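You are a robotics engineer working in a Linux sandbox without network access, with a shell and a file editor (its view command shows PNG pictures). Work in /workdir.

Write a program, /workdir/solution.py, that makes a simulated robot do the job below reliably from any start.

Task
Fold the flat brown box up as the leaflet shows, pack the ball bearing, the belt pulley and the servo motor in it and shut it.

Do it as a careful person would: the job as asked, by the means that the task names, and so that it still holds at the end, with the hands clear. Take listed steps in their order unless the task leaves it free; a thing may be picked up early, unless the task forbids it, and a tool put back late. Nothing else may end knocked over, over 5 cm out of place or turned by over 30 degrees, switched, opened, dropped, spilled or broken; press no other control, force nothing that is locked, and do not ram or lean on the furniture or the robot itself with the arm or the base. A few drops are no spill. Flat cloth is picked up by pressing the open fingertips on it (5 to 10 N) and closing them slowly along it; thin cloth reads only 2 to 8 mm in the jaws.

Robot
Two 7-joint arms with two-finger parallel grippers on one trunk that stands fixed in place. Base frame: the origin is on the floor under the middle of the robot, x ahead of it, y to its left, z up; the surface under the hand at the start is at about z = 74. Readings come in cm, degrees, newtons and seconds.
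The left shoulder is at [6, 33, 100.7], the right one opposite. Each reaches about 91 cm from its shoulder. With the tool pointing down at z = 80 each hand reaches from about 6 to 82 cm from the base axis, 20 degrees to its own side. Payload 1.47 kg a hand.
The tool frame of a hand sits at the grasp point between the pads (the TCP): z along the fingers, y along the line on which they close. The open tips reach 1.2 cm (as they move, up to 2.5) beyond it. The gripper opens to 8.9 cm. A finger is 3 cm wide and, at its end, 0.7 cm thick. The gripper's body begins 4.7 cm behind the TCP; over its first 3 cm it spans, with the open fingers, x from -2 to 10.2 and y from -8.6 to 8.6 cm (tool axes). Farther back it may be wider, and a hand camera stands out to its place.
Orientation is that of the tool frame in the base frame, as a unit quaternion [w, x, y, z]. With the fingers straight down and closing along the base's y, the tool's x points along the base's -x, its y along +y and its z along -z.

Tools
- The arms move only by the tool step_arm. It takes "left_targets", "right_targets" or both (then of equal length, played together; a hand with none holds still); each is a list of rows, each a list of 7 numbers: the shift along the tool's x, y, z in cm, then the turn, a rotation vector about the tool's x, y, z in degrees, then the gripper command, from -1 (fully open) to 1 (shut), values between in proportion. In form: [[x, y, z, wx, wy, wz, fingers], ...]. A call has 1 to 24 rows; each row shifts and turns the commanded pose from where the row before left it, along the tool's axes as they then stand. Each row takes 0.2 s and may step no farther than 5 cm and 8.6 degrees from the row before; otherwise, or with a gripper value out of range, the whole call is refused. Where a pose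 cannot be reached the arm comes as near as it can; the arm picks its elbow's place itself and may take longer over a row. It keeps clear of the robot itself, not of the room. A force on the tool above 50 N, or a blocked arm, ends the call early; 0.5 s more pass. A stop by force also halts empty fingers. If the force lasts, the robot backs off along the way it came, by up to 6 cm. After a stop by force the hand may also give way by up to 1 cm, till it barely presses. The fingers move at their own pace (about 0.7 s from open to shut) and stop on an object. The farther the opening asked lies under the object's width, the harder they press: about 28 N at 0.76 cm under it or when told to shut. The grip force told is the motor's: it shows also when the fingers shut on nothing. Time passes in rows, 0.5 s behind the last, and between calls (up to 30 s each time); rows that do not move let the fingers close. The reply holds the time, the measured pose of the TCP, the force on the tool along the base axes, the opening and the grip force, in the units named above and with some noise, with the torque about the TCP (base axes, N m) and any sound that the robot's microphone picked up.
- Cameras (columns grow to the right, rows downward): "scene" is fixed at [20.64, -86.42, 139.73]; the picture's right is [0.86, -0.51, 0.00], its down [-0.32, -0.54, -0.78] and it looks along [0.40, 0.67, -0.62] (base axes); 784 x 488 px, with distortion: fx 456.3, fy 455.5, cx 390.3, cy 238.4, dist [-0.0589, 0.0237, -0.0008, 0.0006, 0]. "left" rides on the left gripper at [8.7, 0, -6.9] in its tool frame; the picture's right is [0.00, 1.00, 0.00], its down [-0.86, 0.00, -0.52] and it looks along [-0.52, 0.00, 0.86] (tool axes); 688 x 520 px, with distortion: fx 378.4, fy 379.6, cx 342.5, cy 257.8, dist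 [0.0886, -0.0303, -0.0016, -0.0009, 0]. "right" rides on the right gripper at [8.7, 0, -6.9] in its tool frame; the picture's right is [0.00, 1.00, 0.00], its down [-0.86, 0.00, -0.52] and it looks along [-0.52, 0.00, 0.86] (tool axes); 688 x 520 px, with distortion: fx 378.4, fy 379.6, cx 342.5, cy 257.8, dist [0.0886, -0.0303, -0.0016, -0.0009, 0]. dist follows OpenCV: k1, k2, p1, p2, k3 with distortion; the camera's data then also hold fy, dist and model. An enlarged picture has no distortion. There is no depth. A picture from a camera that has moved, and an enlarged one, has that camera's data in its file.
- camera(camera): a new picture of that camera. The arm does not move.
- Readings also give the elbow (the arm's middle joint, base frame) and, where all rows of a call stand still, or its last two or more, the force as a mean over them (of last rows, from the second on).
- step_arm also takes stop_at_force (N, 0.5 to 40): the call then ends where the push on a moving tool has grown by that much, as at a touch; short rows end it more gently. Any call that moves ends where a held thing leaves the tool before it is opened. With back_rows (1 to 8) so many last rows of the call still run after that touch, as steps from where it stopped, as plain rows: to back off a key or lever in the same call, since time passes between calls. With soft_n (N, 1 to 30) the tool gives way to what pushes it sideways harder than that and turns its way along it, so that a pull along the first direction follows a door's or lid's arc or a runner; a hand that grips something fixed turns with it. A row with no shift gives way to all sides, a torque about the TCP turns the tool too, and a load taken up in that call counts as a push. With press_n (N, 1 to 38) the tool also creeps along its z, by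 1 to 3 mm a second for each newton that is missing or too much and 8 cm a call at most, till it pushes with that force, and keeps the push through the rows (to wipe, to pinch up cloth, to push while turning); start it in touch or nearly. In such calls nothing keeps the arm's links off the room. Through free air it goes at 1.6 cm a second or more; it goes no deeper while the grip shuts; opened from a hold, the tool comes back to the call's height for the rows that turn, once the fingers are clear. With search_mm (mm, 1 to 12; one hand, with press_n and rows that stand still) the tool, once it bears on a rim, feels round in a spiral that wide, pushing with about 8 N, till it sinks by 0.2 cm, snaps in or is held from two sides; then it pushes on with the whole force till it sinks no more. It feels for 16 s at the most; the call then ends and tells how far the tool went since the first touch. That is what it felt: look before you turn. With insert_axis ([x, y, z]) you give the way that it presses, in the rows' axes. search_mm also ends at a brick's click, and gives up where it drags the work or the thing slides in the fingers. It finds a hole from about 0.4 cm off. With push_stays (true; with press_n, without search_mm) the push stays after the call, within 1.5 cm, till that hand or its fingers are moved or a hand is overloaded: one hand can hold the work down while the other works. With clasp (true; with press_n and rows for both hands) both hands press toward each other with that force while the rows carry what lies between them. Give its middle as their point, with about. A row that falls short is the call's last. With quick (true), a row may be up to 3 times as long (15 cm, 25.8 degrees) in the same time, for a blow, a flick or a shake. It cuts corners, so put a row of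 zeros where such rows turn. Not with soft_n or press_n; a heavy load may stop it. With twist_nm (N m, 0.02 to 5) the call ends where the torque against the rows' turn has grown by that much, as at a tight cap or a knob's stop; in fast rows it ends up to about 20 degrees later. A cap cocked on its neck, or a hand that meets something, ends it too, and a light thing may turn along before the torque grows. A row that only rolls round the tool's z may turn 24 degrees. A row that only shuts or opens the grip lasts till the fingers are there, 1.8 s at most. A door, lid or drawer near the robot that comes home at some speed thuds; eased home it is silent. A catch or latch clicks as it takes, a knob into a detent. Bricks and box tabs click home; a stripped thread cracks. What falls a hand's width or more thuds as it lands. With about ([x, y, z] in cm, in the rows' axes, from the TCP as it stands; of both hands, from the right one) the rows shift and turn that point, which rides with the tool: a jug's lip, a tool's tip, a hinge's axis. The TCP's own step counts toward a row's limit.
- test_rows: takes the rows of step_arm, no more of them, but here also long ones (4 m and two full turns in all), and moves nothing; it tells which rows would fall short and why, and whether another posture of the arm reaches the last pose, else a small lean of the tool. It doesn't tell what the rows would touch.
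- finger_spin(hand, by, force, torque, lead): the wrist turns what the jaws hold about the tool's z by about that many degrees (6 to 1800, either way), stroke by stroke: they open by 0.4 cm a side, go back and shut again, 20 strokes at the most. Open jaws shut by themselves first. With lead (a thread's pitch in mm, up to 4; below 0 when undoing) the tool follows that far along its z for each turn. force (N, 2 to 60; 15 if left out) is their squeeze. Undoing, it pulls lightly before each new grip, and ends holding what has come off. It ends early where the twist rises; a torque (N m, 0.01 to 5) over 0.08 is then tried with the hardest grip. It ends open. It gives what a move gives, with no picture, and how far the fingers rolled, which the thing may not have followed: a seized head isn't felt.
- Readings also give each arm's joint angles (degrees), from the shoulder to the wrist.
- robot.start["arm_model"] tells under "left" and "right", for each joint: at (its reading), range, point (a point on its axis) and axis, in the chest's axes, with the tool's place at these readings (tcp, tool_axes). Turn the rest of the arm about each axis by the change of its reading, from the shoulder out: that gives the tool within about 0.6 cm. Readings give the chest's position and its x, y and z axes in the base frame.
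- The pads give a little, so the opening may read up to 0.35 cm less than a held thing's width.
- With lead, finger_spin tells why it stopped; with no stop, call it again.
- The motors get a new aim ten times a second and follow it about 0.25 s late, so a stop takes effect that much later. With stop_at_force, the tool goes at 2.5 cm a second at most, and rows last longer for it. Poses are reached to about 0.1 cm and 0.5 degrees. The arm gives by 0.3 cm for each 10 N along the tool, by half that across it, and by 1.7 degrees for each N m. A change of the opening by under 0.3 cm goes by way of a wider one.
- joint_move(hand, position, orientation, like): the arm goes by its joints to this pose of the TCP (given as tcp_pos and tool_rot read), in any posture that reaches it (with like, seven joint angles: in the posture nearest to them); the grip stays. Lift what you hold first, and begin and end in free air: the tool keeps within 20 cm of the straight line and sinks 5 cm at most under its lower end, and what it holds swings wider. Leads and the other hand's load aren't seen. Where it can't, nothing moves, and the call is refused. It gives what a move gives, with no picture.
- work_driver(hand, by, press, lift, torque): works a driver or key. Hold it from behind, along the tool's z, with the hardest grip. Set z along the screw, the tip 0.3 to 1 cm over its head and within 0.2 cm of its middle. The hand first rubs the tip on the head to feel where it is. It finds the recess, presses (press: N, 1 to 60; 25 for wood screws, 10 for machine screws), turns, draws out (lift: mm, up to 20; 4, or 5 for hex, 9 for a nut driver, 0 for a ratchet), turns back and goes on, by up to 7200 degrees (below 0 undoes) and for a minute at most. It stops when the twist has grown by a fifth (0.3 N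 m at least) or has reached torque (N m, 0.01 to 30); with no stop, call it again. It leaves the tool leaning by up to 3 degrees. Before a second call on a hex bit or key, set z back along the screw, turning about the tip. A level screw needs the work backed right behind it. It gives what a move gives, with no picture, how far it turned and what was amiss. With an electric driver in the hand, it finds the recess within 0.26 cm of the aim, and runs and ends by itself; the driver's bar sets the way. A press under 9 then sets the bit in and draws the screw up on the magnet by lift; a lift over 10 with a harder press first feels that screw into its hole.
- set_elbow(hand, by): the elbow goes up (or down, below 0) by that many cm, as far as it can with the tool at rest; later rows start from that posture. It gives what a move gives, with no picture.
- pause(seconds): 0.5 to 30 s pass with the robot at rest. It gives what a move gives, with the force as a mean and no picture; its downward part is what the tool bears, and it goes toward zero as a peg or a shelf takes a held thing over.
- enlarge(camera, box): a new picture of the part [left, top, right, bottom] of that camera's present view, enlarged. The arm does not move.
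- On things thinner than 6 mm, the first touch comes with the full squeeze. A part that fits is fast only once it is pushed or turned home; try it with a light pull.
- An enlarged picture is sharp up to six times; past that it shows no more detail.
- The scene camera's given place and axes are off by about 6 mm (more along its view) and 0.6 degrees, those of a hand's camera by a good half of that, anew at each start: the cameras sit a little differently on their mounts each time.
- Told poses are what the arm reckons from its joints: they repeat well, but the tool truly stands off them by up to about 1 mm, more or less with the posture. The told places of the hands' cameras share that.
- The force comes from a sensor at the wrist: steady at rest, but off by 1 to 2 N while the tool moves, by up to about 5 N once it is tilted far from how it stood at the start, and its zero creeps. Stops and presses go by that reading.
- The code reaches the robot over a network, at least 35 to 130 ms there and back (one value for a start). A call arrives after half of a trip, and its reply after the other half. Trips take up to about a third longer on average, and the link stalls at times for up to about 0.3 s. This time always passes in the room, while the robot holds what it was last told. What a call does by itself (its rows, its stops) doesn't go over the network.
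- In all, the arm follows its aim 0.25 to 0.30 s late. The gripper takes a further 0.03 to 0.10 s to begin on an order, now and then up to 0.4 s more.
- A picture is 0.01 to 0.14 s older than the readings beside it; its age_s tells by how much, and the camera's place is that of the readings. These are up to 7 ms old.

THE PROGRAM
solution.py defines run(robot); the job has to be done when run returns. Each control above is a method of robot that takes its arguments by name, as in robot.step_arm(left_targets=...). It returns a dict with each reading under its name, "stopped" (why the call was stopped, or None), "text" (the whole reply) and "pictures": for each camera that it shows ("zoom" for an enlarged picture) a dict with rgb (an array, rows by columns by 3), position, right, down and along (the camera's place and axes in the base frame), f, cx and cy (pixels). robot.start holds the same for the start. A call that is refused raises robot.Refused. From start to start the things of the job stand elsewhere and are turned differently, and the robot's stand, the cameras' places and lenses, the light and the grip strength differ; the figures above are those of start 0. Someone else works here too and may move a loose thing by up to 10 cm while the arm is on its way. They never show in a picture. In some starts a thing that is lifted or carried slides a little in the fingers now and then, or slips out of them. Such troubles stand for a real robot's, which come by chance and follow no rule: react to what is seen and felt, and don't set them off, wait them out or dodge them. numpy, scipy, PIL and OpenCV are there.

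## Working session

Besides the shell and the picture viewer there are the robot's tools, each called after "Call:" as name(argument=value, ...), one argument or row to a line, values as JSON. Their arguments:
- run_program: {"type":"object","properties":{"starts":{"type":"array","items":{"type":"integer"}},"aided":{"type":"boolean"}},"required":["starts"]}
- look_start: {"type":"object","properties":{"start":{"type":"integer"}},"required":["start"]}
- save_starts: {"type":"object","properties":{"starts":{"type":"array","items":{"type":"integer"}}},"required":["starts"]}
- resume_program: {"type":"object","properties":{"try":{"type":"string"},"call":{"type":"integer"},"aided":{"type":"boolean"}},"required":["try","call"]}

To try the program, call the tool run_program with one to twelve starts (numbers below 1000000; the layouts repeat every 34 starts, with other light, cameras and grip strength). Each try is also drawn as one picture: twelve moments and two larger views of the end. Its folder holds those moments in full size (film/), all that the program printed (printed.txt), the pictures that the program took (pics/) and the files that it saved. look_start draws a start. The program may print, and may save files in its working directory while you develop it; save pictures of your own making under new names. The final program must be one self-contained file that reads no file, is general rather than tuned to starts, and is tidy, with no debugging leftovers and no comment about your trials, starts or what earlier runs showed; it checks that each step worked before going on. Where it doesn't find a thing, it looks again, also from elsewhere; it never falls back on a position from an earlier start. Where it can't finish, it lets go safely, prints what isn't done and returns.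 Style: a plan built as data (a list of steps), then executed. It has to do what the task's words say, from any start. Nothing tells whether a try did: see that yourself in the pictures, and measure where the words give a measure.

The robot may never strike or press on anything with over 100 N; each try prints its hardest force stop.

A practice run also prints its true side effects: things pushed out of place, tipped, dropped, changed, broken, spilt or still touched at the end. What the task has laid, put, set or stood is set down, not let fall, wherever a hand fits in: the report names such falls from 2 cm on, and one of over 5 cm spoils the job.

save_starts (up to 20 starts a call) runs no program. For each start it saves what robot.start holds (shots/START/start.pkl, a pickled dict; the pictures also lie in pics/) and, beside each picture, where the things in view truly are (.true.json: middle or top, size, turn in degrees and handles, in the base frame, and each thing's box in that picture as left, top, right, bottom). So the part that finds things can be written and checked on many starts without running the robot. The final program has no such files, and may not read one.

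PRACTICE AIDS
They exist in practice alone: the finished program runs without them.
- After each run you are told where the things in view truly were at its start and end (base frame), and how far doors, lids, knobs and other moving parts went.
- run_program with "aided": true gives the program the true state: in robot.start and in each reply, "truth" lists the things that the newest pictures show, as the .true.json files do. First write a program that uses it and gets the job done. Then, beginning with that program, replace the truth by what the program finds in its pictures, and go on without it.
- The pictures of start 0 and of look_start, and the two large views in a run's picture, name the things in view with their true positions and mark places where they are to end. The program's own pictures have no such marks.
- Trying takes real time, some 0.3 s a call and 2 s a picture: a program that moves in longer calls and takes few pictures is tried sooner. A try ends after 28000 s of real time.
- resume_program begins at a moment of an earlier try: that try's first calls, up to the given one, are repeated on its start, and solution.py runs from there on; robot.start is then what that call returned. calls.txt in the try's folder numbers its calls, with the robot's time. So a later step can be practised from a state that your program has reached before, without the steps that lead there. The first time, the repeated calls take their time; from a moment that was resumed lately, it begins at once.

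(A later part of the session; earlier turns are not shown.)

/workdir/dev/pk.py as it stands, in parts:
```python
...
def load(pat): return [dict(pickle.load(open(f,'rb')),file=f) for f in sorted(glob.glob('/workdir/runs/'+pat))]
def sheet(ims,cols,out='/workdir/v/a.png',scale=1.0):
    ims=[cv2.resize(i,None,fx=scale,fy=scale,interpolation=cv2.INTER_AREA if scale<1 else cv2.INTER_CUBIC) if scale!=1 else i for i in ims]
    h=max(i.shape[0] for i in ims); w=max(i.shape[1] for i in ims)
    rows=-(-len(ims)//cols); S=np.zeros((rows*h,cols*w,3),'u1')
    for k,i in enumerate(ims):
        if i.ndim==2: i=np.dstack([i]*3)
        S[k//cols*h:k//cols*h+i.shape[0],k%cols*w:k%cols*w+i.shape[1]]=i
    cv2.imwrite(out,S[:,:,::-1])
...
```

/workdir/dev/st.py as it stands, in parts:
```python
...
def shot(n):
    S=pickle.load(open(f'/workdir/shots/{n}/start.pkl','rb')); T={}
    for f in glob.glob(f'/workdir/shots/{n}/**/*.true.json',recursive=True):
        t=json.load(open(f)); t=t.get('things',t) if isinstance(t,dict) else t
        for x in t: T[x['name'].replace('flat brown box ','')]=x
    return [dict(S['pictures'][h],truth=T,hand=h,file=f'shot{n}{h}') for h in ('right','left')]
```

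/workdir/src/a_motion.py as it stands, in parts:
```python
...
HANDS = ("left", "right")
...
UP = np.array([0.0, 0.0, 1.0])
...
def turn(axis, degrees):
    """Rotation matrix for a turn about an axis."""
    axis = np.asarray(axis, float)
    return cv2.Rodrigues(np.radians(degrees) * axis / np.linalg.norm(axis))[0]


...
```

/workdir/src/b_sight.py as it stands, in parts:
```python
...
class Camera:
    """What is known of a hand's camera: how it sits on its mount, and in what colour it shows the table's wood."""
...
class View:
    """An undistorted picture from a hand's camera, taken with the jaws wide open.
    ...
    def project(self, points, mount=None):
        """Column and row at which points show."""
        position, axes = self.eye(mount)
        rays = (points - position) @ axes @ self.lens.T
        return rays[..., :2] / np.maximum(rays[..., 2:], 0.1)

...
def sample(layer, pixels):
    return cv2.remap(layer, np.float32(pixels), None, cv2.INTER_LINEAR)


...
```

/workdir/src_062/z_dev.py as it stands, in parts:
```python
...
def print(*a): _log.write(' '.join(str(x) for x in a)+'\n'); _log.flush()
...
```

```bash
cd /workdir; cat src/d_pack.py src/e_plan.py src/z_dev.py; cat mk.sh lg sm
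```

```text
PACKING = {"ball bearing": (-5.6, 1.0), "belt pulley": (0.0, -1.2), "servo motor": (5.6, 1.0)}  # places in the tray
# Ways to grip each part: the heading of the pads and their middle, in the part's own axes, and the width that they meet.
GRIPS = {"ball bearing": [(direction, (0, 0), 4.7) for direction in range(0, 180, 15)],
         "belt pulley": [(direction, (0, 0), 4.4) for direction in range(0, 180, 15)],
         "servo motor": [(90, (0, -1.4), 4.0), (0, (-1.2, -0.25), 3.6)]}
READY = 7.4  # opening of the jaws on the way down to a part
TIP_CLEARANCE = 0.3


def distance_from(box, points, half_width, back, front):
    """How far points are from a rectangle that goes with the box."""
    x, y, _ = np.moveaxis(box.local(points), -1, 0)
    return np.hypot(np.maximum(abs(x) - half_width, 0), np.maximum(np.maximum(back - y, y - front), 0))


def in_the_way(job, points):
    """Whether a part lying there would be met by the box or the hands, or be too far off to take from straight above."""
    room = distance_from(job.place, points, 15.5, -35, 24)
    for pose in on_the_way(job.box, job.place):
        room = np.minimum(room, np.minimum(distance_from(pose, points, 15.5, -35, 14.4), distance_from(pose, points, 10, 0, 20)) + 0.7)
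    return (room < 4.5) | (np.linalg.norm((points - SHOULDERS["left"])[..., :2], axis=-1) > REACH)


def free_spot(job, name):
    """The nearest patch of bare table that is out of the way."""
    edge_room = cv2.distanceTransform(np.uint8(job.bare), cv2.DIST_L2, 5) * DESK.cell
    way_room = cv2.distanceTransform(np.uint8(~in_the_way(job, DESK.points)), cv2.DIST_L2, 5) * DESK.cell
    part_room = np.min([np.linalg.norm(DESK.points - part.at, axis=-1) for other, part in job.parts.items() if other != name], 0)
    room = np.minimum(np.minimum(edge_room - 3.5, 1.5 * way_room - 0.7), part_room - 7.0)
    spot, _ = DESK.peak(np.minimum(room, 2.5) - 0.04 * np.linalg.norm(DESK.points - job.parts[name].at, axis=-1) - 9 * (room <= 0))
    if room.max() <= 0:
        raise Failed(f"there is no free spot for the {name}")
    return spot


class Grasp(namedtuple("Grasp", "yaw lean width offset")):
    """The left hand's hold on a part: `offset` leads from the part's middle to the pads, in axes that turn with the hand."""

    def aim(self, at, opening):
        slant = np.sin(np.radians(self.lean))
        tip = at + turn(UP, self.yaw) @ (self.offset + [1.2 * slant, 0, TIP_CLEARANCE + PAD * slant])
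        return with_jaws(Aim(tip, down(self.yaw, self.lean, self.yaw + 180), self.width), opening)


def with_jaws(aim, opening):
    return Aim.at_tcp(aim.tcp, aim.rot, opening)


def choose_grasp(job, name):
    """The grasp that is in reach with the least lean and leaves the fingers most room."""
    part, choices = job.parts[name], []
    azimuth = bearing_of(part.at - SHOULDERS["left"])
    for direction, point, width in GRIPS[name]:
        yaw = azimuth + (part.yaw + direction - azimuth + 90) % 180 - 90
        leaning = (Grasp(yaw, lean, width, turn(UP, part.yaw - yaw) @ [*point, 0]) for lean in range(0, 41, 5))
        grasp = next((grasp for grasp in leaning if in_reach("left", grasp.aim(part.at, 0))), None)
        if grasp:
            fingers = grasp.aim(part.at, 0).tip + np.outer([-1, 1], heading(yaw + 90)) * (READY / 2 + 0.6)
            room = min(np.linalg.norm(fingers - other.at, axis=1).min() for other in job.parts.values() if other is not part)
            choices.append((3 * max(0, 5.5 - room) + grasp.lean / 10 + abs(yaw - azimuth) / 120, grasp))
    if not choices:
        raise Failed(f"the {name} is out of reach")
    return min(choices, key=lambda choice: choice[0])[1]


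def move_part(job, name, spot, yaw=None, height=3.5):
    """Picks a part up, carries it over at a height and sets it down gently."""
    arms, part, grasp = job.arms, job.parts[name], choose_grasp(job, name)
    arms.travel("left", grasp.aim(part.at, READY))
    arms.move({"left": [grasp.aim(part.at, 0)] * 5})
    if abs(arms.width("left") - grasp.width) > 0.8:
        raise Failed(f"the {name} isn't between the jaws")
    job.carried = name
    goal = (grasp if yaw is None else grasp._replace(yaw=yaw)).aim(spot, 0)
    arms.travel("left", goal.raised(2.0), height, carrying=True)
    if arms.width("left") < grasp.width - 1.0:
        raise Failed(f"the {name} slipped out")
    set_down(job, goal.raised(-0.8))
    job.parts[name] = part._replace(at=np.array([*spot[:2], TABLE]))


def set_down(job, lowest):
    """Lowers the held part till it bears on something, and lets go."""
    arms = job.arms
    arms.move({"left": lowest}, step=0.2, stop_at_force=3, carrying=True)
    rest = with_jaws(arms.here("left"), arms.width("left") + 1.5)
    arms.move({"left": [rest] * 3 + [rest.raised(9)]}, step=2.0, free=True)
    job.carried = None


def strays(job):
    return [name for name, part in job.parts.items() if in_the_way(job, part.at)]


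def make_room(job):
    rest(job, "right")
    for name in strays(job):
        find_part(job, name)
        move_part(job, name, free_spot(job, name))


def packed(job, name):
    x, y, _ = job.box.local(job.parts[name].at)
    return abs(x) < 7.0 and abs(y) < 5.5


def pack(job, name):
    rest(job, "right")
    find_part(job, name)
    if choose_grasp(job, name).lean > 0:
        move_part(job, name, free_spot(job, name))
        find_part(job, name)
    move_part(job, name, job.box.world([*PACKING[name], CARD]), job.box.yaw, 7.5)


class Job:
    """What the program knows of the work."""

    def __init__(self, robot):
        self.arms = Arms(robot)
        self.mounts = {hand: np.zeros(6) for hand in HANDS}
        self.box = self.place = self.bare = self.carried = None
        self.parts = {}

    @property
    def headroom(self):
        return 18 if self.box is None or self.box.folds["back wall"] > 8 else 13 if self.box.folds["front wall"] > 8 else 10


def overhead(point, height, yaw=0.0):
    """The hand, jaws open, with its camera looking down at a point of the table from a height."""
    rot = down(yaw, 20, yaw + 180)
    along = rot @ CAMERA_AXIS
    return Aim.at_tcp(np.array([*point[:2], TABLE]) + along * height / along[2] - rot @ CAMERA_PLACE, rot, JAW_SPAN)


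def photograph(job, hand):
    return View(job.arms.robot.camera(camera=hand)["pictures"][hand], job.mounts[hand])


def hover(job, hand, aim):
    """Takes an empty hand to a pose well above the work, its arm in a fresh posture."""
    arms, here = job.arms, job.arms.here(hand)
    if np.linalg.norm(here.tip - aim.tip) > 0.5 or not np.allclose(here.rot, aim.rot, atol=0.02):
        lifted = here.raised(max(0.0, TABLE + job.headroom + 5 - here.tip[2]))
        arms.move({hand: [lifted, with_jaws(lifted, aim.opening)]}, free=True)
        arms.swing_to(hand, aim)


def look(job, hand, point, height, yaw=0.0):
    hover(job, hand, overhead(point, height, yaw))
    return photograph(job, hand)


def rest(job, hand):
    hover(job, hand, Aim([44, 26 if hand == "left" else -46, TABLE + 24], down(), JAW_SPAN))


def survey(job):
    arms = job.arms
    arms.move({hand: with_jaws(arms.here(hand), JAW_SPAN) for hand in HANDS})
    views = []
    for hand, point in (("right", (52, -28)), ("left", (52, 22)), ("left", (62, 2))):
        arms.swing_to(hand, overhead(point, 48))
        views.append(photograph(job, hand))
    job.bare = bare_table(views)
    job.box = find_blank(views)
    job.parts = find_parts(views)
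    columns = job.bare[:, job.bare.sum(0) > 40]
    edge = DESK.low[0] + DESK.cell * np.median(columns.argmax(0))
    job.place = Box(np.clip(edge + 7.5, 51.0, 54.5), -17.0, 0.0)
    print("edge", edge, job.box.origin, job.box.yaw)


def inspect(job, panels=()):
    rest(job, "left")
    view = look(job, "right", job.box.world([-3, -5, 0]), 36)
    job.box = refit(view, job.box, panels)


def find_part(job, name):
    at = job.parts[name].at
    job.arms.travel("left", overhead(at, 22, bearing_of(at - SHOULDERS["left"])), job.headroom)
    view = photograph(job, "left")
    job.parts.update(find_parts([view]))


def calibrate(job):
    for yaw in (80, -70):
        look(job, "right", job.box.world([0, -3, 0]), 36, yaw)
    job.calibrated = True


def back_off(job):
    """Sets down or lets go what the hands hold, and lifts them clear."""
    arms = job.arms
    arms.told = {hand: arms.pose(hand) for hand in HANDS}
    if job.carried and arms.width("left") > 1.5:
        here = arms.here("left")
        set_down(job, here.raised(TABLE - here.tip[2]))
    job.carried = None
    for hand in sorted(HANDS, key=lambda hand: abs(arms.force(hand)[2])):
        aim = arms.here(hand)
        if arms.opening[hand] < arms.width(hand) - 0.15:
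            aim = with_jaws(aim, min(JAW_SPAN, arms.width(hand) + 2.0))
        with suppress(Failed):
            arms.move({hand: [aim] * 3 + [aim.raised(max(0.0, TABLE + 14 - aim.tip[2]))]}, step=1.0, free=True)
    with suppress(Failed):
        arms.move({hand: arms.here(hand).shifted(-10 * outward(hand, arms.here(hand)) + 6 * UP) for hand in HANDS}, free=True)


Step = namedtuple("Step", "what act done panels", defaults=[()])


def folding(what, act, wanted):
    """A step that is done when each of some panels stands within its range of angles."""
    return Step(what, act, lambda job: all(low <= job.box.folds[name] <= high for name, (low, high) in wanted.items()), tuple(wanted))


def lid_place(job):
    return Box(*job.place.world([0, 11, 0])[:2], 0.0)


PLAN = [
    Step("move the parts out of the way", make_room, lambda job: not strays(job)),
    Step("draw the blank within reach", drag_blank, lambda job: roles_for_side(job.box, -1) is not None),
    folding("fold up the near side", partial(fold_side, side=-1), {"near side": (58, 100)}),
    Step("slide the blank to the work place", lambda job: carry_box(job, -1, job.place), lambda job: stands_at(job.box, job.place)),
    Step("calibrate", calibrate, lambda job: hasattr(job, "calibrated")),
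    folding("fold up the far side", partial(fold_side, side=1), {"far side": (58, 100)}),
    folding("turn the ears in", fold_ears, {f"{side} {end} ear": (65, 110) for side in SIDES.values() for end in ENDS.values()}),
    folding("lift the front", lift_front, {"front wall": (32, 100)}),
    folding("roll the front wall over the ears and lock it", roll_front, {"front wall": (80, 100), "wall top": (60, 120), "inner wall": (60, 120)}),
    Step("slide the tray to the left", lambda job: carry_box(job, 1, lid_place(job)), lambda job: stands_at(job.box, lid_place(job))),
    folding("raise the back wall and fold the lid's wings and flap", crease_lid,
            {"back wall": (10, 100), "far wing": (78, 110), "near wing": (78, 110), "flap": (35, 75)}),
    *(Step(f"pack the {name}", partial(pack, name=name), partial(packed, name=name)) for name in PACKING),
    folding("shut the lid", shut_lid, {"back wall": (82, 100), "lid": (84, 100)}),
]
TRIES = 1


def carry_out(job, step):
    for _ in range(1 if len(step.panels) > 1 else 3):
        if step.done(job):
            return
        print("==", step.what, job.arms.reply["time"])
        try:
            step.act(job)
        except (Failed, job.arms.robot.Refused) as trouble:
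            print(f"{step.what}: {trouble}")
            back_off(job)
        inspect(job, step.panels)
    if not step.done(job):
        raise Failed("it didn't work out")

np.set_printoptions(precision=2,suppress=True,linewidth=200)
_log=open('log.txt','w'); T={}; JOB=None; N=[0]; VERB=[2]
def print(*a): _log.write(' '.join(str(x) for x in a)+'\n'); _log.flush()
def note(r):
    t=r.get('truth')
    if t:
        if isinstance(t,dict): t=t.get('things',[])
        for x in t: T[x['name'].replace('flat brown box ','')]=x
SH={'left side':'Sf','right side':'Sn','left front ear':'Eff','right front ear':'Efn','left back ear':'Ebf','right back ear':'Ebn','front wall':'FW','wall top':'WT','inner wall':'IW','back wall':'BW','lid':'LID','left lid wing':'Wf','right lid wing':'Wn','lid flap':'FL'}
_prev={}
def angles(all=False):
    o=[]
    for k,s in SH.items():
        if k in T and 'now' in T[k]:
            v=round(T[k]['now'])
            if (all and v) or abs(v-_prev.get(k,0))>=1: o.append(f'{s}={v}')
            _prev[k]=v
    return ' '.join(o)
def f1(v): return '['+' '.join(f'{x:.1f}' for x in v)+']'
def f2(v): return '['+' '.join(f'{x:.2f}' for x in v)+']'
def trace(arms,control,a):
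    r=arms.reply; note(r); N[0]+=1
    if not VERB[0] and not ('out of reach' in r['text']): return
    box=JOB.box or Box(0,0,0); s=f"{N[0]:3d} {'jm' if control=='joint_move' else 'press' if 'press_n' in a else 'touch' if 'stop_at_force' in a else 'mv' if control=='step_arm' else control}"
    for h in HANDS:
        if h+'_targets' in a or a.get('hand')==h or (VERB[0]>1 and np.linalg.norm(arms.force(h))>3 and np.linalg.norm(arms.force(h)-_prev.get(h,0))>2.5):
            tcp,rot=arms.pose(h); w=arms.width(h)
            s+=f" {h[0].upper()}{f2(box.local(tcp+finger_length(w)*rot[:,2]))}"
            F=arms.force(h)@box.rot; _prev[h]=arms.force(h)
            if np.linalg.norm(F)>1.6: s+=f"F{f1(F)}"
            q=np.array(r[h+'_joint angles'])
            if control=='joint_move' or (np.abs(q[[0,2,4,6]])>163).any() or q[1]>108 or q[1]<-106 or q[3]>170 or q[3]<12 or q[5]<-85: s+=' q'+str(np.int32(np.round(q)).tolist()).replace(' ','')
            if w>0.05: s+=f" w{w:.2f}"+(f"/{r[h+'_finger_force']:.0f}N" if r[h+'_finger_force']>1 else '')
    if 'flat brown box' in T:
        b=T['flat brown box']; d=box.local(b['centre']); dy=(b['yaw']-box.yaw)%360-180
        k=f"{f1(d)}{dy:.0f}/{b['tilt']}"
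        if k!=_prev.get('box'): s+=' box'+k
        _prev['box']=k
    s+=' '+angles()
    for n in GRIPS:
        if n in T:
            c=np.array(T[n]['centre'])
            if n in _prev and np.linalg.norm(c-_prev[n])>0.35: s+=f" {n.split()[1]}{f1(c)}/{T[n]['tilt']}"
            if n not in _prev or np.linalg.norm(c-_prev[n])>0.35: _prev[n]=c
    if r['stopped'] and 'as much' not in r['stopped']: s+=' STOP '+r['stopped'].split(';')[0][:110]
    for l in r['text'].split('\n'):
        if 'reach' in l or 'sound' in l.lower() or 'click' in l.lower() or 'heard' in l.lower(): s+=' !'+l[:160]
    print(s)
    if r['stopped'] and 'limit' in r['stopped']: print(r['text'])
import pickle
NAMES={'left side':'far side','right side':'near side','left front ear':'far front ear','right front ear':'near front ear','left back ear':'far back ear','right back ear':'near back ear','front wall':'front wall','wall top':'wall top','inner wall':'inner wall','back wall':'back wall','lid':'lid','left lid wing':'far wing','right lid wing':'near wing','lid flap':'flap'}
def true_box():
    b=T['flat brown box']; return Box(b['centre'][0],b['centre'][1],(b['yaw']%360)-180,{n:T[k]['now'] for k,n in NAMES.items() if k in T})
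def true_parts():
    return {n:Part(np.array([*T[n]['centre'][:2],TABLE]),T[n]['yaw']) for n in GRIPS if n in T}
K=[0]
def photograph(job,hand):
    r=job.arms.robot.camera(camera=hand); note(r); K[0]+=1; N[0]+=1
    p=dict(r['pictures'][hand]); p['truth']={k:dict(v) for k,v in T.items()}; p['hand']=hand; p['step']=STEP[0]
    t=r.get('truth') or []; p['fresh']=[x['name'] for x in (t.get('things',[]) if isinstance(t,dict) else t)]
    pickle.dump(p,open(f'{K[0]:02d}_{STEP[0]}_{hand}.pkl','wb'))
    return View(r['pictures'][hand],job.mounts[hand])
if USE_TRUTH:
    def find_blank(views): return true_box()
    def find_parts(views): return true_parts()
    def refit(view,box,panels): JOB.parts.update(true_parts()); return true_box()
STEP=['sv']
def dev(robot,first=0,last=99,place=None):
    global JOB
    note(robot.start); job=JOB=Job(robot); job.box=true_box() if T else None
    if first==0: survey(job)
    else:
        job.parts=true_parts(); job.place=Box(*place,0.0); job.bare=np.ones(DESK.points.shape[:2],bool); job.calibrated=True
    for i,step in enumerate(PLAN):
        if not first<=i<=last: continue
        STEP[0]=f's{i}'
        try: carry_out(job,step)
        except (Failed,robot.Refused) as e: print('FAILED',i,step.what,e); break
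    print('END',angles(True),{n:f1(job.box.local(T[n]['centre'])) for n in GRIPS if n in T})

def snap(job,cam,name,box=None):
    from PIL import Image
    r=job.arms.robot.enlarge(camera=cam,box=box) if box else job.arms.robot.camera(camera=cam)
    note(r); Image.fromarray(r['pictures']['zoom' if box else cam]['rgb']).save(name+'.png')
#!/bin/bash
# mk.sh USE_TRUTH "dev args" [extra.py]
cd /workdir; (cat src/[a-y]*_*.py; echo "USE_TRUTH=$1"; cat src/z_dev.py) > solution.py; if [ -n "$3" ]; then cat $3 >> solution.py; fi
echo "def run(robot): dev(robot,$2)" >> solution.py; python -c "import solution"; rm -f log.txt
#!/bin/bash
# lg [pattern] : condensed log of a run
if [ -n "$1" ]; then d=$(ls -d /workdir/runs/$1*/ | tail -1); else d=$(ls -d /workdir/runs/*/ | tail -1); fi; echo $d
cat $d/log.txt | grep -v '^ *[0-9]* \(mv\|touch\|jm\) [LR]\[[^]]*\]\( w[0-9.]*\)\? *$' | sed 's/stopped in row/row/' | cut -c1-200
#!/bin/bash
# sm RUN : one-paragraph summary of each start of a run
for d in /workdir/runs/$1*/; do echo "--- $(basename $d)"; grep -v '^ *[0-9]* \|^==\|^left\|^right\|^chest\|^time\|^edge\|^$' $d/log.txt | cut -c1-260; grep -h 'out of reach\|STOP' $d/log.txt | grep '^ *[0-9]' | grep -v 'w8.*left the tool' | cut -c1-250; done
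```

```bash
cd /workdir; cat dev/pk.py dev/v.py dev/st.py dev/t1.py; ls runs | tail -30; ls runs/056_start20; cat shots/0/pics/*left*.true.json | head -80
```

```text
import pickle,glob,numpy as np,cv2,sys
def load(pat): return [dict(pickle.load(open(f,'rb')),file=f) for f in sorted(glob.glob('/workdir/runs/'+pat))]
def sheet(ims,cols,out='/workdir/v/a.png',scale=1.0):
    ims=[cv2.resize(i,None,fx=scale,fy=scale,interpolation=cv2.INTER_AREA if scale<1 else cv2.INTER_CUBIC) if scale!=1 else i for i in ims]
    h=max(i.shape[0] for i in ims); w=max(i.shape[1] for i in ims)
    rows=-(-len(ims)//cols); S=np.zeros((rows*h,cols*w,3),'u1')
    for k,i in enumerate(ims):
        if i.ndim==2: i=np.dstack([i]*3)
        S[k//cols*h:k//cols*h+i.shape[0],k%cols*w:k%cols*w+i.shape[1]]=i
    cv2.imwrite(out,S[:,:,::-1])
if __name__=='__main__':
    sheet([p['rgb'] for a in sys.argv[3:] for p in load(a)],int(sys.argv[1]),scale=float(sys.argv[2]))
import sys; sys.path.insert(0,'/workdir/dev')
from pk import *
for f in sorted(glob.glob('/workdir/src/[ab]*_*.py')): exec(compile(open(f).read(),f,'exec'))
np.set_printoptions(precision=2,suppress=True,linewidth=200)
NAMES={'left side':'far side','right side':'near side','left front ear':'far front ear','right front ear':'near front ear','left back ear':'far back ear','right back ear':'near back ear','front wall':'front wall','wall top':'wall top','inner wall':'inner wall','back wall':'back wall','lid':'lid','left lid wing':'far wing','right lid wing':'near wing','lid flap':'flap'}
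def tbox(p):
    T=p['truth']; b=T['flat brown box']
    return Box(b['centre'][0],b['centre'][1],b['yaw']%360-180,{n:T[k]['now'] for k,n in NAMES.items() if k in T})
def overlay(view,box,s=1):
    im=cv2.undistort(view.told['rgb'],view.lens,np.array(view.told['dist'],float)); im=cv2.resize(im,None,fx=s,fy=s,interpolation=cv2.INTER_CUBIC)
    for n,sl in box.slabs().items():
        cv2.polylines(im,[np.int32(((view.project(sl.mean(0))+0.5)*s-0.5)*16)],True,(0,0,255),1,cv2.LINE_AA,4)
    return im
SH={'far side':'Sf','near side':'Sn','far front ear':'Eff','near front ear':'Efn','far back ear':'Ebf','near back ear':'Ebn','front wall':'FW','wall top':'WT','inner wall':'IW','back wall':'BW','lid':'LID','far wing':'Wf','near wing':'Wn','flap':'FL'}
def cmp(b,t,thr=3):
    d=t.local(b.origin); return f'd[{d[0]:5.2f} {d[1]:5.2f}] {(b.yaw-t.yaw+180)%360-180:5.2f} '+' '.join(f'{SH[n]}={b.folds[n]:.0f}/{t.folds[n]:.0f}' for n in SH if abs(b.folds[n]-t.folds[n])>thr)
exec(open('/workdir/dev/v.py').read())
import json
def shot(n):
    S=pickle.load(open(f'/workdir/shots/{n}/start.pkl','rb')); T={}
    for f in glob.glob(f'/workdir/shots/{n}/**/*.true.json',recursive=True):
        t=json.load(open(f)); t=t.get('things',t) if isinstance(t,dict) else t
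        for x in t: T[x['name'].replace('flat brown box ','')]=x
    return [dict(S['pictures'][h],truth=T,hand=h,file=f'shot{n}{h}') for h in ('right','left')]
exec(open('/workdir/dev/st.py').read())
import time
EXP={'s2':{'near side':72,'near front ear':0,'near back ear':0},'s5':{'far side':72,'far front ear':0,'far back ear':0},'s6':{f'{a} {b} ear':80 for a in('near','far') for b in('front','back')},
's7':{'front wall':43,'wall top':18,'inner wall':6},'s8':{'front wall':90,'wall top':81,'inner wall':98,'near side':89,'far side':89,'near front ear':90,'far front ear':90},'s10':{'back wall':25,'lid':0,'far wing':90,'near wing':90,'flap':54},'s14':{'back wall':90,'lid':90,'flap':90,'near back ear':90,'far back ear':90}}
for r in sys.argv[1:]:
    P=load(r+'/*.pkl'); M={h:Camera() for h in HANDS}
    sv=[View(p,M[p['hand']]) for p in P if p['step']=='sv']
    b=locate(sv,Box(55,-15,0),range(-180,180,3)); t=tbox(P[2]); print(r,'survey',cmp(b,t))
    cal=[p for p in P if p['step']=='s4']
    if cal:
        V=[View(p,M['right']) for p in cal]; t=tbox(cal[0])
        b,rims,miss=adjust(V,Box(*t.origin[:2]+0.3,t.yaw,t.folds),True); print(' cal',M['right'].mount,cmp(b,t),len(miss),miss.std().round(2))
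    folds={}
    for p in P:
        if p['hand']=='right' and p['step']!='sv':
            v=View(p,M['right']); t=tbox(p); t0=time.time(); e=EXP.get(p['step'],{}); folds={**folds,**e}
            b0=locate([v],Box(*t.origin[:2]+1,t.yaw,folds),t.yaw+1+np.arange(-40,41,2.))
            b1=scan_folds([v],b0,e)
            b,rims,miss=adjust([v],b1); print('  ',p['step'],cmp(b,t,5),'|',round(rims[0].share,2),len(miss),miss.std().round(2),round(time.time()-t0,1)); folds=b.folds
044_start4
045_start4
046_start4
047_start4
048_start4
049_start4
050_start15
050_start26
050_start3
051_start26
052_start26
053_start26
053_start3
054_start12
054_start20
054_start21
054_start3
055_start20
056_start12
056_start20
056_start21
056_start3
057_start12
057_start21
057_start3
058_start12
059_start12
060_start12
061_start12
062_start12
01_sv_right.pkl
02_sv_left.pkl
03_sv_left.pkl
04_s2_right.pkl
05_s3_right.pkl
06_s4_right.pkl
07_s4_right.pkl
08_s4_right.pkl
09_s5_right.pkl
10_s6_right.pkl
11_s7_right.pkl
12_s8_right.pkl
13_s9_right.pkl
14_s10_right.pkl
15_s11_left.pkl
16_s11_right.pkl
17_s12_left.pkl
18_s12_right.pkl
19_s13_left.pkl
20_s13_right.pkl
21_s14_right.pkl
calls.txt
film
film.png
log.txt
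pics
printed.txt
solution.py
{"time_s": 0.0, "things": [{"name": "flat brown box", "centre": [58.8, -23.9, 74.1], "size": [20.3, 17.3, 0.3], "yaw": 151.0, "tilt": 0, "foot_top_z": [74.0, 74.3], "box": [-18, 185, 102, 361]}, {"name": "ball bearing", "centre": [48.9, 8.5, 74.9], "size": [4.7, 4.7, 1.8], "yaw": 164.0, "tilt": 0, "foot_top_z": [74.0, 75.8], "box": [266, 161, 317, 214]}, {"name": "flat brown box inside", "top": [58.7, -24.0, 74.3], "size": [17.6, 13.6], "yaw": 151.0}, {"name": "belt pulley", "centre": [73.1, -1.6, 74.9], "size": [4.4, 4.4, 1.9], "yaw": -105.0, "tilt": 0, "foot_top_z": [74.0, 75.9], "box": [207, 350, 244, 383]}, {"name": "servo motor", "centre": [74.2, 17.6, 74.9], "size": [5.4, 4.2, 1.9], "yaw": 165.0, "tilt": 0, "foot_top_z": [74.0, 75.9], "box": [359, 352, 395, 391]}, {"name": "flat brown box right back ear", "centre": [42.2, -27.4, 74.1], "handles": [[41.4, -29.6, 74.1]], "moves": "turns", "axis": [-0.87, 0.49, 0.0], "pivot": [43.5, -24.8, 74.1], "now": 0.0, "shut_open": [90.0, 0.0]}, {"name": "flat brown box right side", "centre": [47.7, -17.6, 74.1], "moves": "turns", "axis": [0.49, 0.87, 0.0], "pivot": [50.0, -18.9, 74.1], "now": 0.0, "shut_open": [90.0, 0.0], "box": [-19, 131, 112, 232]}, {"name": "flat brown box back wall", "centre": [53.3, -33.7, 74.1], "moves": "turns", "axis": [-0.87, 0.49, 0.0], "pivot": [54.6, -31.4, 74.1], "now": -0.0, "shut_open": [90.0, 0.0]}, {"name": "flat brown box right lid wing", "centre": [37.6, -37.7, 74.1], "handles": [[35.5, -38.0, 74.1]], "moves": "turns", "axis": [0.49, 0.87, 0.0], "pivot": [39.5, -38.4, 74.1], "now": 0.0, "shut_open": [90.0, 0.0]}, {"name": "flat brown box lid", "centre": [48.0, -43.1, 74.1], "moves": "turns", "axis": [-0.87, 0.49, 0.0], "pivot": [52.0, -36.0, 74.1], "now": -0.0, "shut_open":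 [90.0, 0.0]}, {"name": "flat brown box right front ear", "centre": [53.2, -7.8, 74.1], "handles": [[54.7, -6.0, 74.1]], "moves": "turns", "axis": [0.87, -0.49, 0.0], "pivot": [51.7, -10.3, 74.1], "now": -0.0, "shut_open": [90.0, 0.0], "box": [98, 190, 171, 254]}, {"name": "flat brown box front wall", "centre": [64.4, -14.0, 74.1], "moves": "turns", "axis": [0.87, -0.49, 0.0], "pivot": [63.1, -16.3, 74.1], "now": -0.0, "shut_open": [90.0, 0.0], "box": [64, 233, 157, 375]}, {"name": "flat brown box left back ear", "centre": [64.5, -40.0, 74.1], "handles": [[62.4, -41.4, 74.1]], "moves": "turns", "axis": [-0.87, 0.49, 0.0], "pivot": [66.0, -37.4, 74.1], "now": 0.0, "shut_open": [90.0, 0.0]}, {"name": "flat brown box wall top", "centre": [65.8, -11.4, 74.1], "moves": "turns", "axis": [0.87, -0.49, 0.0], "pivot": [65.7, -11.7, 74.1], "now": -0.0, "shut_open": [90.0, 0.0], "box": [111, 257, 161, 374]}, {"name": "flat brown box lid flap", "centre": [42.9, -52.2, 74.1], "handles": [[42.2, -53.5, 74.1]], "moves": "turns", "axis": [-0.87, 0.49, 0.0], "pivot": [44.0, -50.2, 74.1], "now": 0.0, "shut_open": [90.0, 0.0]}, {"name": "flat brown box left side", "centre": [70.0, -30.2, 74.1], "moves": "turns", "axis": [-0.49, -0.87, 0.0], "pivot": [67.7, -28.8, 74.1], "now": -0.0, "shut_open": [90.0, 0.0], "box": [-18, 334, 63, 386]}]}
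```

View /workdir/start0/pics/000_scene.png

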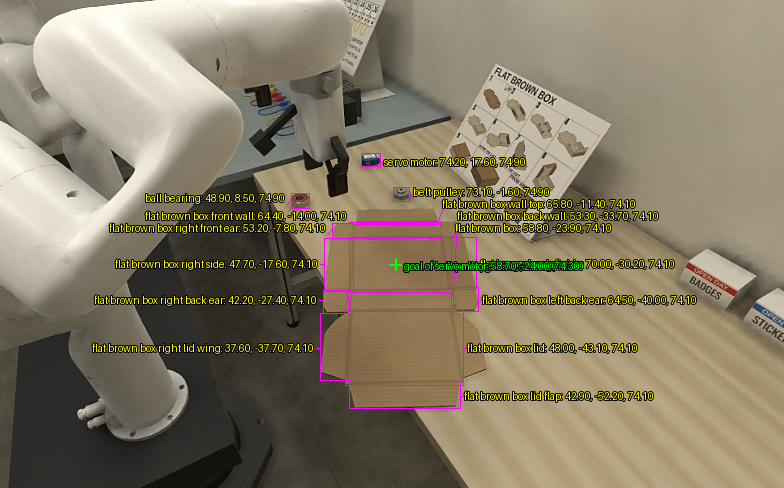

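```bash
cd /workdir; ls runs/*/ -d | while read d; do n=$(ls $d | grep -c '_sv_'); m=$(ls $d | grep -c '_s\(0\|11\|12\|13\)_left'); if [ $n -gt 0 -o $m -gt 0 ]; then echo -n "$(basename $d):$n/$m "; fi; done; python dev/pk.py 3 0.7 '056_start20/0[1-3]*.pkl' '056_start20/*s1[123]_left.pkl' '056_start20/*s1[234]_right.pkl'
```

```text
050_start15:2/0 050_start26:2/0 050_start3:2/0 051_start26:3/3 052_start26:3/3 053_start26:3/3 053_start3:3/1 054_start12:3/2 054_start20:3/0 054_start21:3/3 054_start3:3/1 056_start12:3/2 056_start20:3/3 056_start21:3/2 056_start3:3/2 057_start12:3/2 057_start21:3/2 057_start3:3/1 
```

View /workdir/v/a.png

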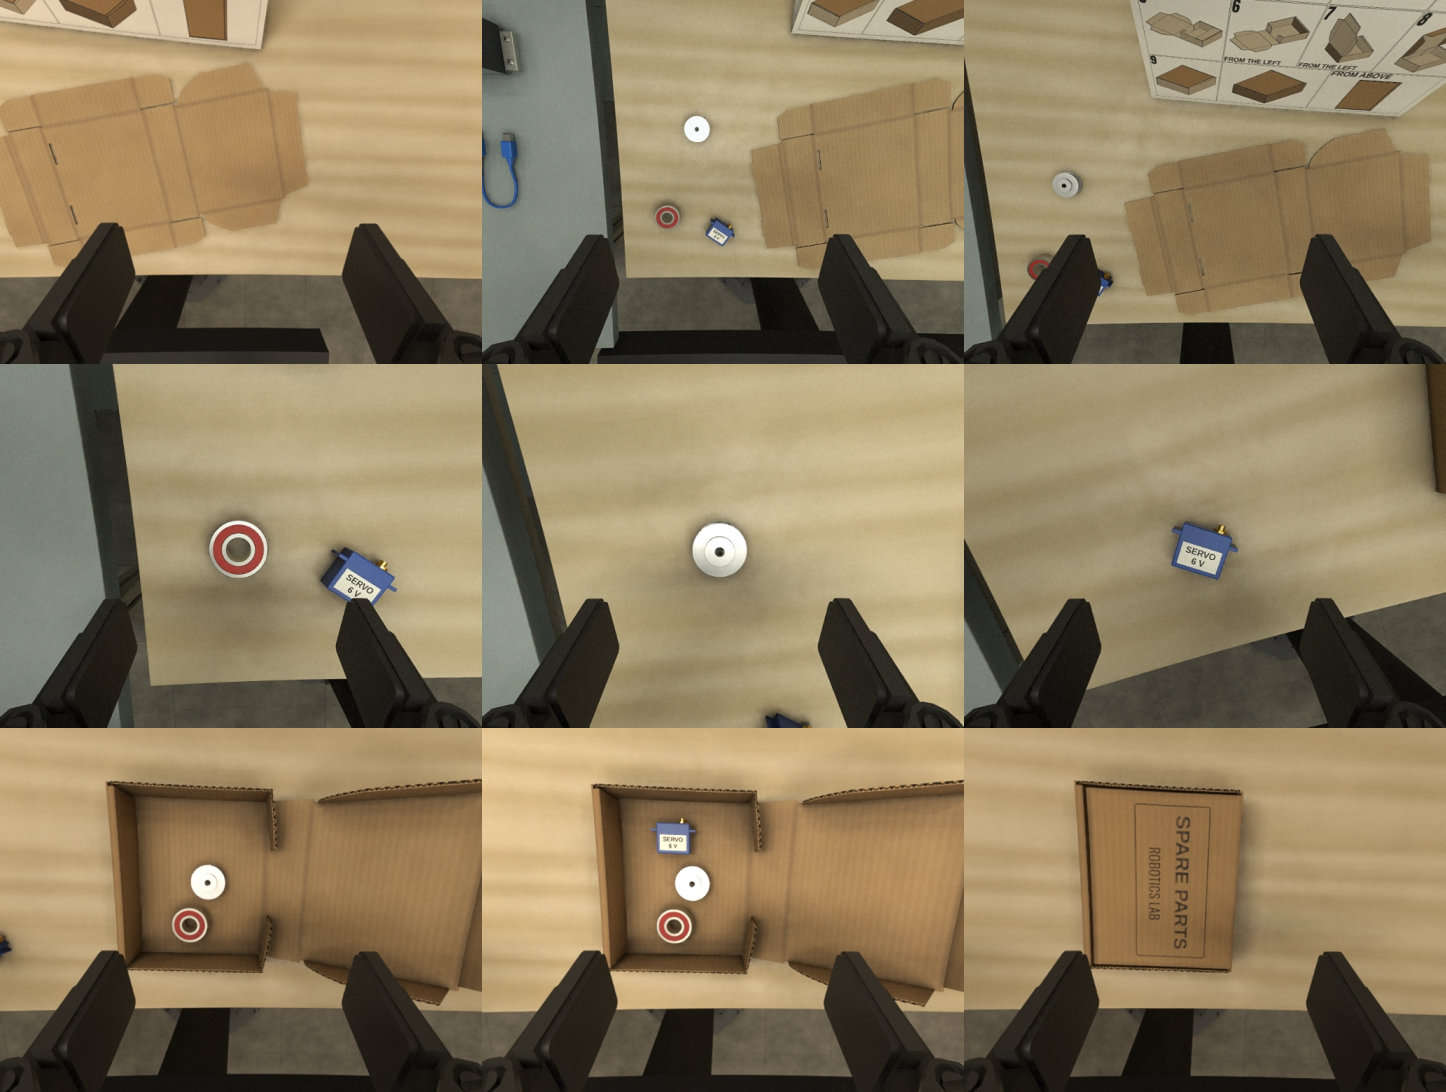

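```bash
cd /workdir; cat > dev/t3.py <<'E'
exec(open('/workdir/dev/st.py').read())
def regions(n):
    g=np.mgrid[-3.5:3.5:0.1,-3.5:3.5:0.1]; x,y=g; r=np.hypot(x,y)
    if n=='ball bearing': return g,{'ring':(r>1.5)&(r<1.8),'hole':r<0.6}
    if n=='belt pulley': return g,{'disc':(r>0.8)&(r<1.8),'hole':r<0.2,'out':(r>2.9)&(r<3.4)}
    return g,{'blue':(abs(x)<1.6)&(y>0.6)&(y<1.3),'label':(abs(x)<1.3)&(y>-1.3)&(y<0.1)}
R={}
def add(v,p):
    for n in ('ball bearing','belt pulley','servo motor'):
        if n not in p['truth']: continue
        t=p['truth'][n]; g,regs=regions(n)
        pts=np.stack([g[0],g[1],0*g[0]],-1)@turn(UP,t['yaw']).T+[*t['centre'][:2],75.8]
        px=v.project(pts)
        if sample(v.clear,px).min()<1: continue
        ti=sample(v.tint,px)
        for k,m in regs.items(): R.setdefault((n,k),[]).append(np.median(ti[m],0))
for s in range(34):
    for p in shot(s): add(View(p,Camera()),p)
for r in ['051_start26','053_start3','056_start20','057_start12','057_start21']:
    M={h:Camera() for h in HANDS}
    for p in load(r+'/*.pkl'):
        v=View(p,M[p['hand']])
        if p['hand']=='left' or p.get('step') in('s11','s12','s13'): add(v,p)
for k,v in R.items():
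    v=np.array(v); print(k,len(v)); print(np.percentile(v,[0,5,50,95,100],axis=0).T)
E
python dev/t3.py
```

```text
('ball bearing', 'ring') 53
[[ 0.01  0.08  0.52  0.77  0.8 ]
 [-0.2  -0.13 -0.1  -0.06 -0.05]
 [-1.06 -0.94 -0.65 -0.23 -0.1 ]]
('ball bearing', 'hole') 53
[[-0.02 -0.02  0.01  0.06  0.09]
 [-0.07 -0.04  0.02  0.1   0.12]
 [-1.14 -1.01 -0.66 -0.55 -0.54]]
('servo motor', 'blue') 51
[[-0.44 -0.42 -0.32 -0.23 -0.17]
 [-0.78 -0.74 -0.65 -0.5  -0.37]
 [-1.23 -0.96 -0.63 -0.37 -0.17]]
('servo motor', 'label') 51
[[-0.39 -0.18 -0.08 -0.06 -0.05]
 [-0.7  -0.23 -0.14 -0.12 -0.11]
 [-0.7  -0.09  0.12  0.2   0.3 ]]
('belt pulley', 'disc') 48
[[-0.14 -0.12 -0.08 -0.07 -0.06]
 [-0.27 -0.23 -0.15 -0.13 -0.12]
 [-0.28 -0.19  0.01  0.36  0.39]]
('belt pulley', 'hole') 48
[[-0.13 -0.12 -0.08 -0.03 -0.01]
 [-0.26 -0.22 -0.14 -0.06 -0.04]
 [-1.67 -1.5  -0.23  0.33  0.37]]
('belt pulley', 'out') 48
[[-0.01 -0.    0.    0.01  0.1 ]
 [-0.02 -0.01  0.01  0.04  0.12]
 [-0.47 -0.27 -0.09 -0.03 -0.02]]
```

```bash
cd /workdir; cat > dev/t4.py <<'E'
exec(open('/workdir/dev/st.py').read())
ims={n:[] for n in ('ball bearing','belt pulley','servo motor')}
g=np.mgrid[-3.5:3.5:0.08,-3.5:3.5:0.08]
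for s in range(34):
    p=shot(s)[1]; v=View(p,Camera()); rgb=cv2.undistort(p['rgb'],v.lens,np.array(p['dist'],float))
    for n in ims:
        if n not in p['truth']: ims[n].append(np.zeros((88,88,3),'u1')); continue
        t=p['truth'][n]
        pts=np.stack([g[0],g[1],0*g[0]],-1)@turn(UP,t['yaw']).T+[*t['centre'][:2],75.8]
        im=sample(rgb,v.project(pts)); cv2.putText(im,str(s),(0,10),0,0.4,(255,255,0)); ims[n].append(im)
sheet(sum(ims.values(),[]),17)
E
python dev/t4.py
```

```text
(no output)
```

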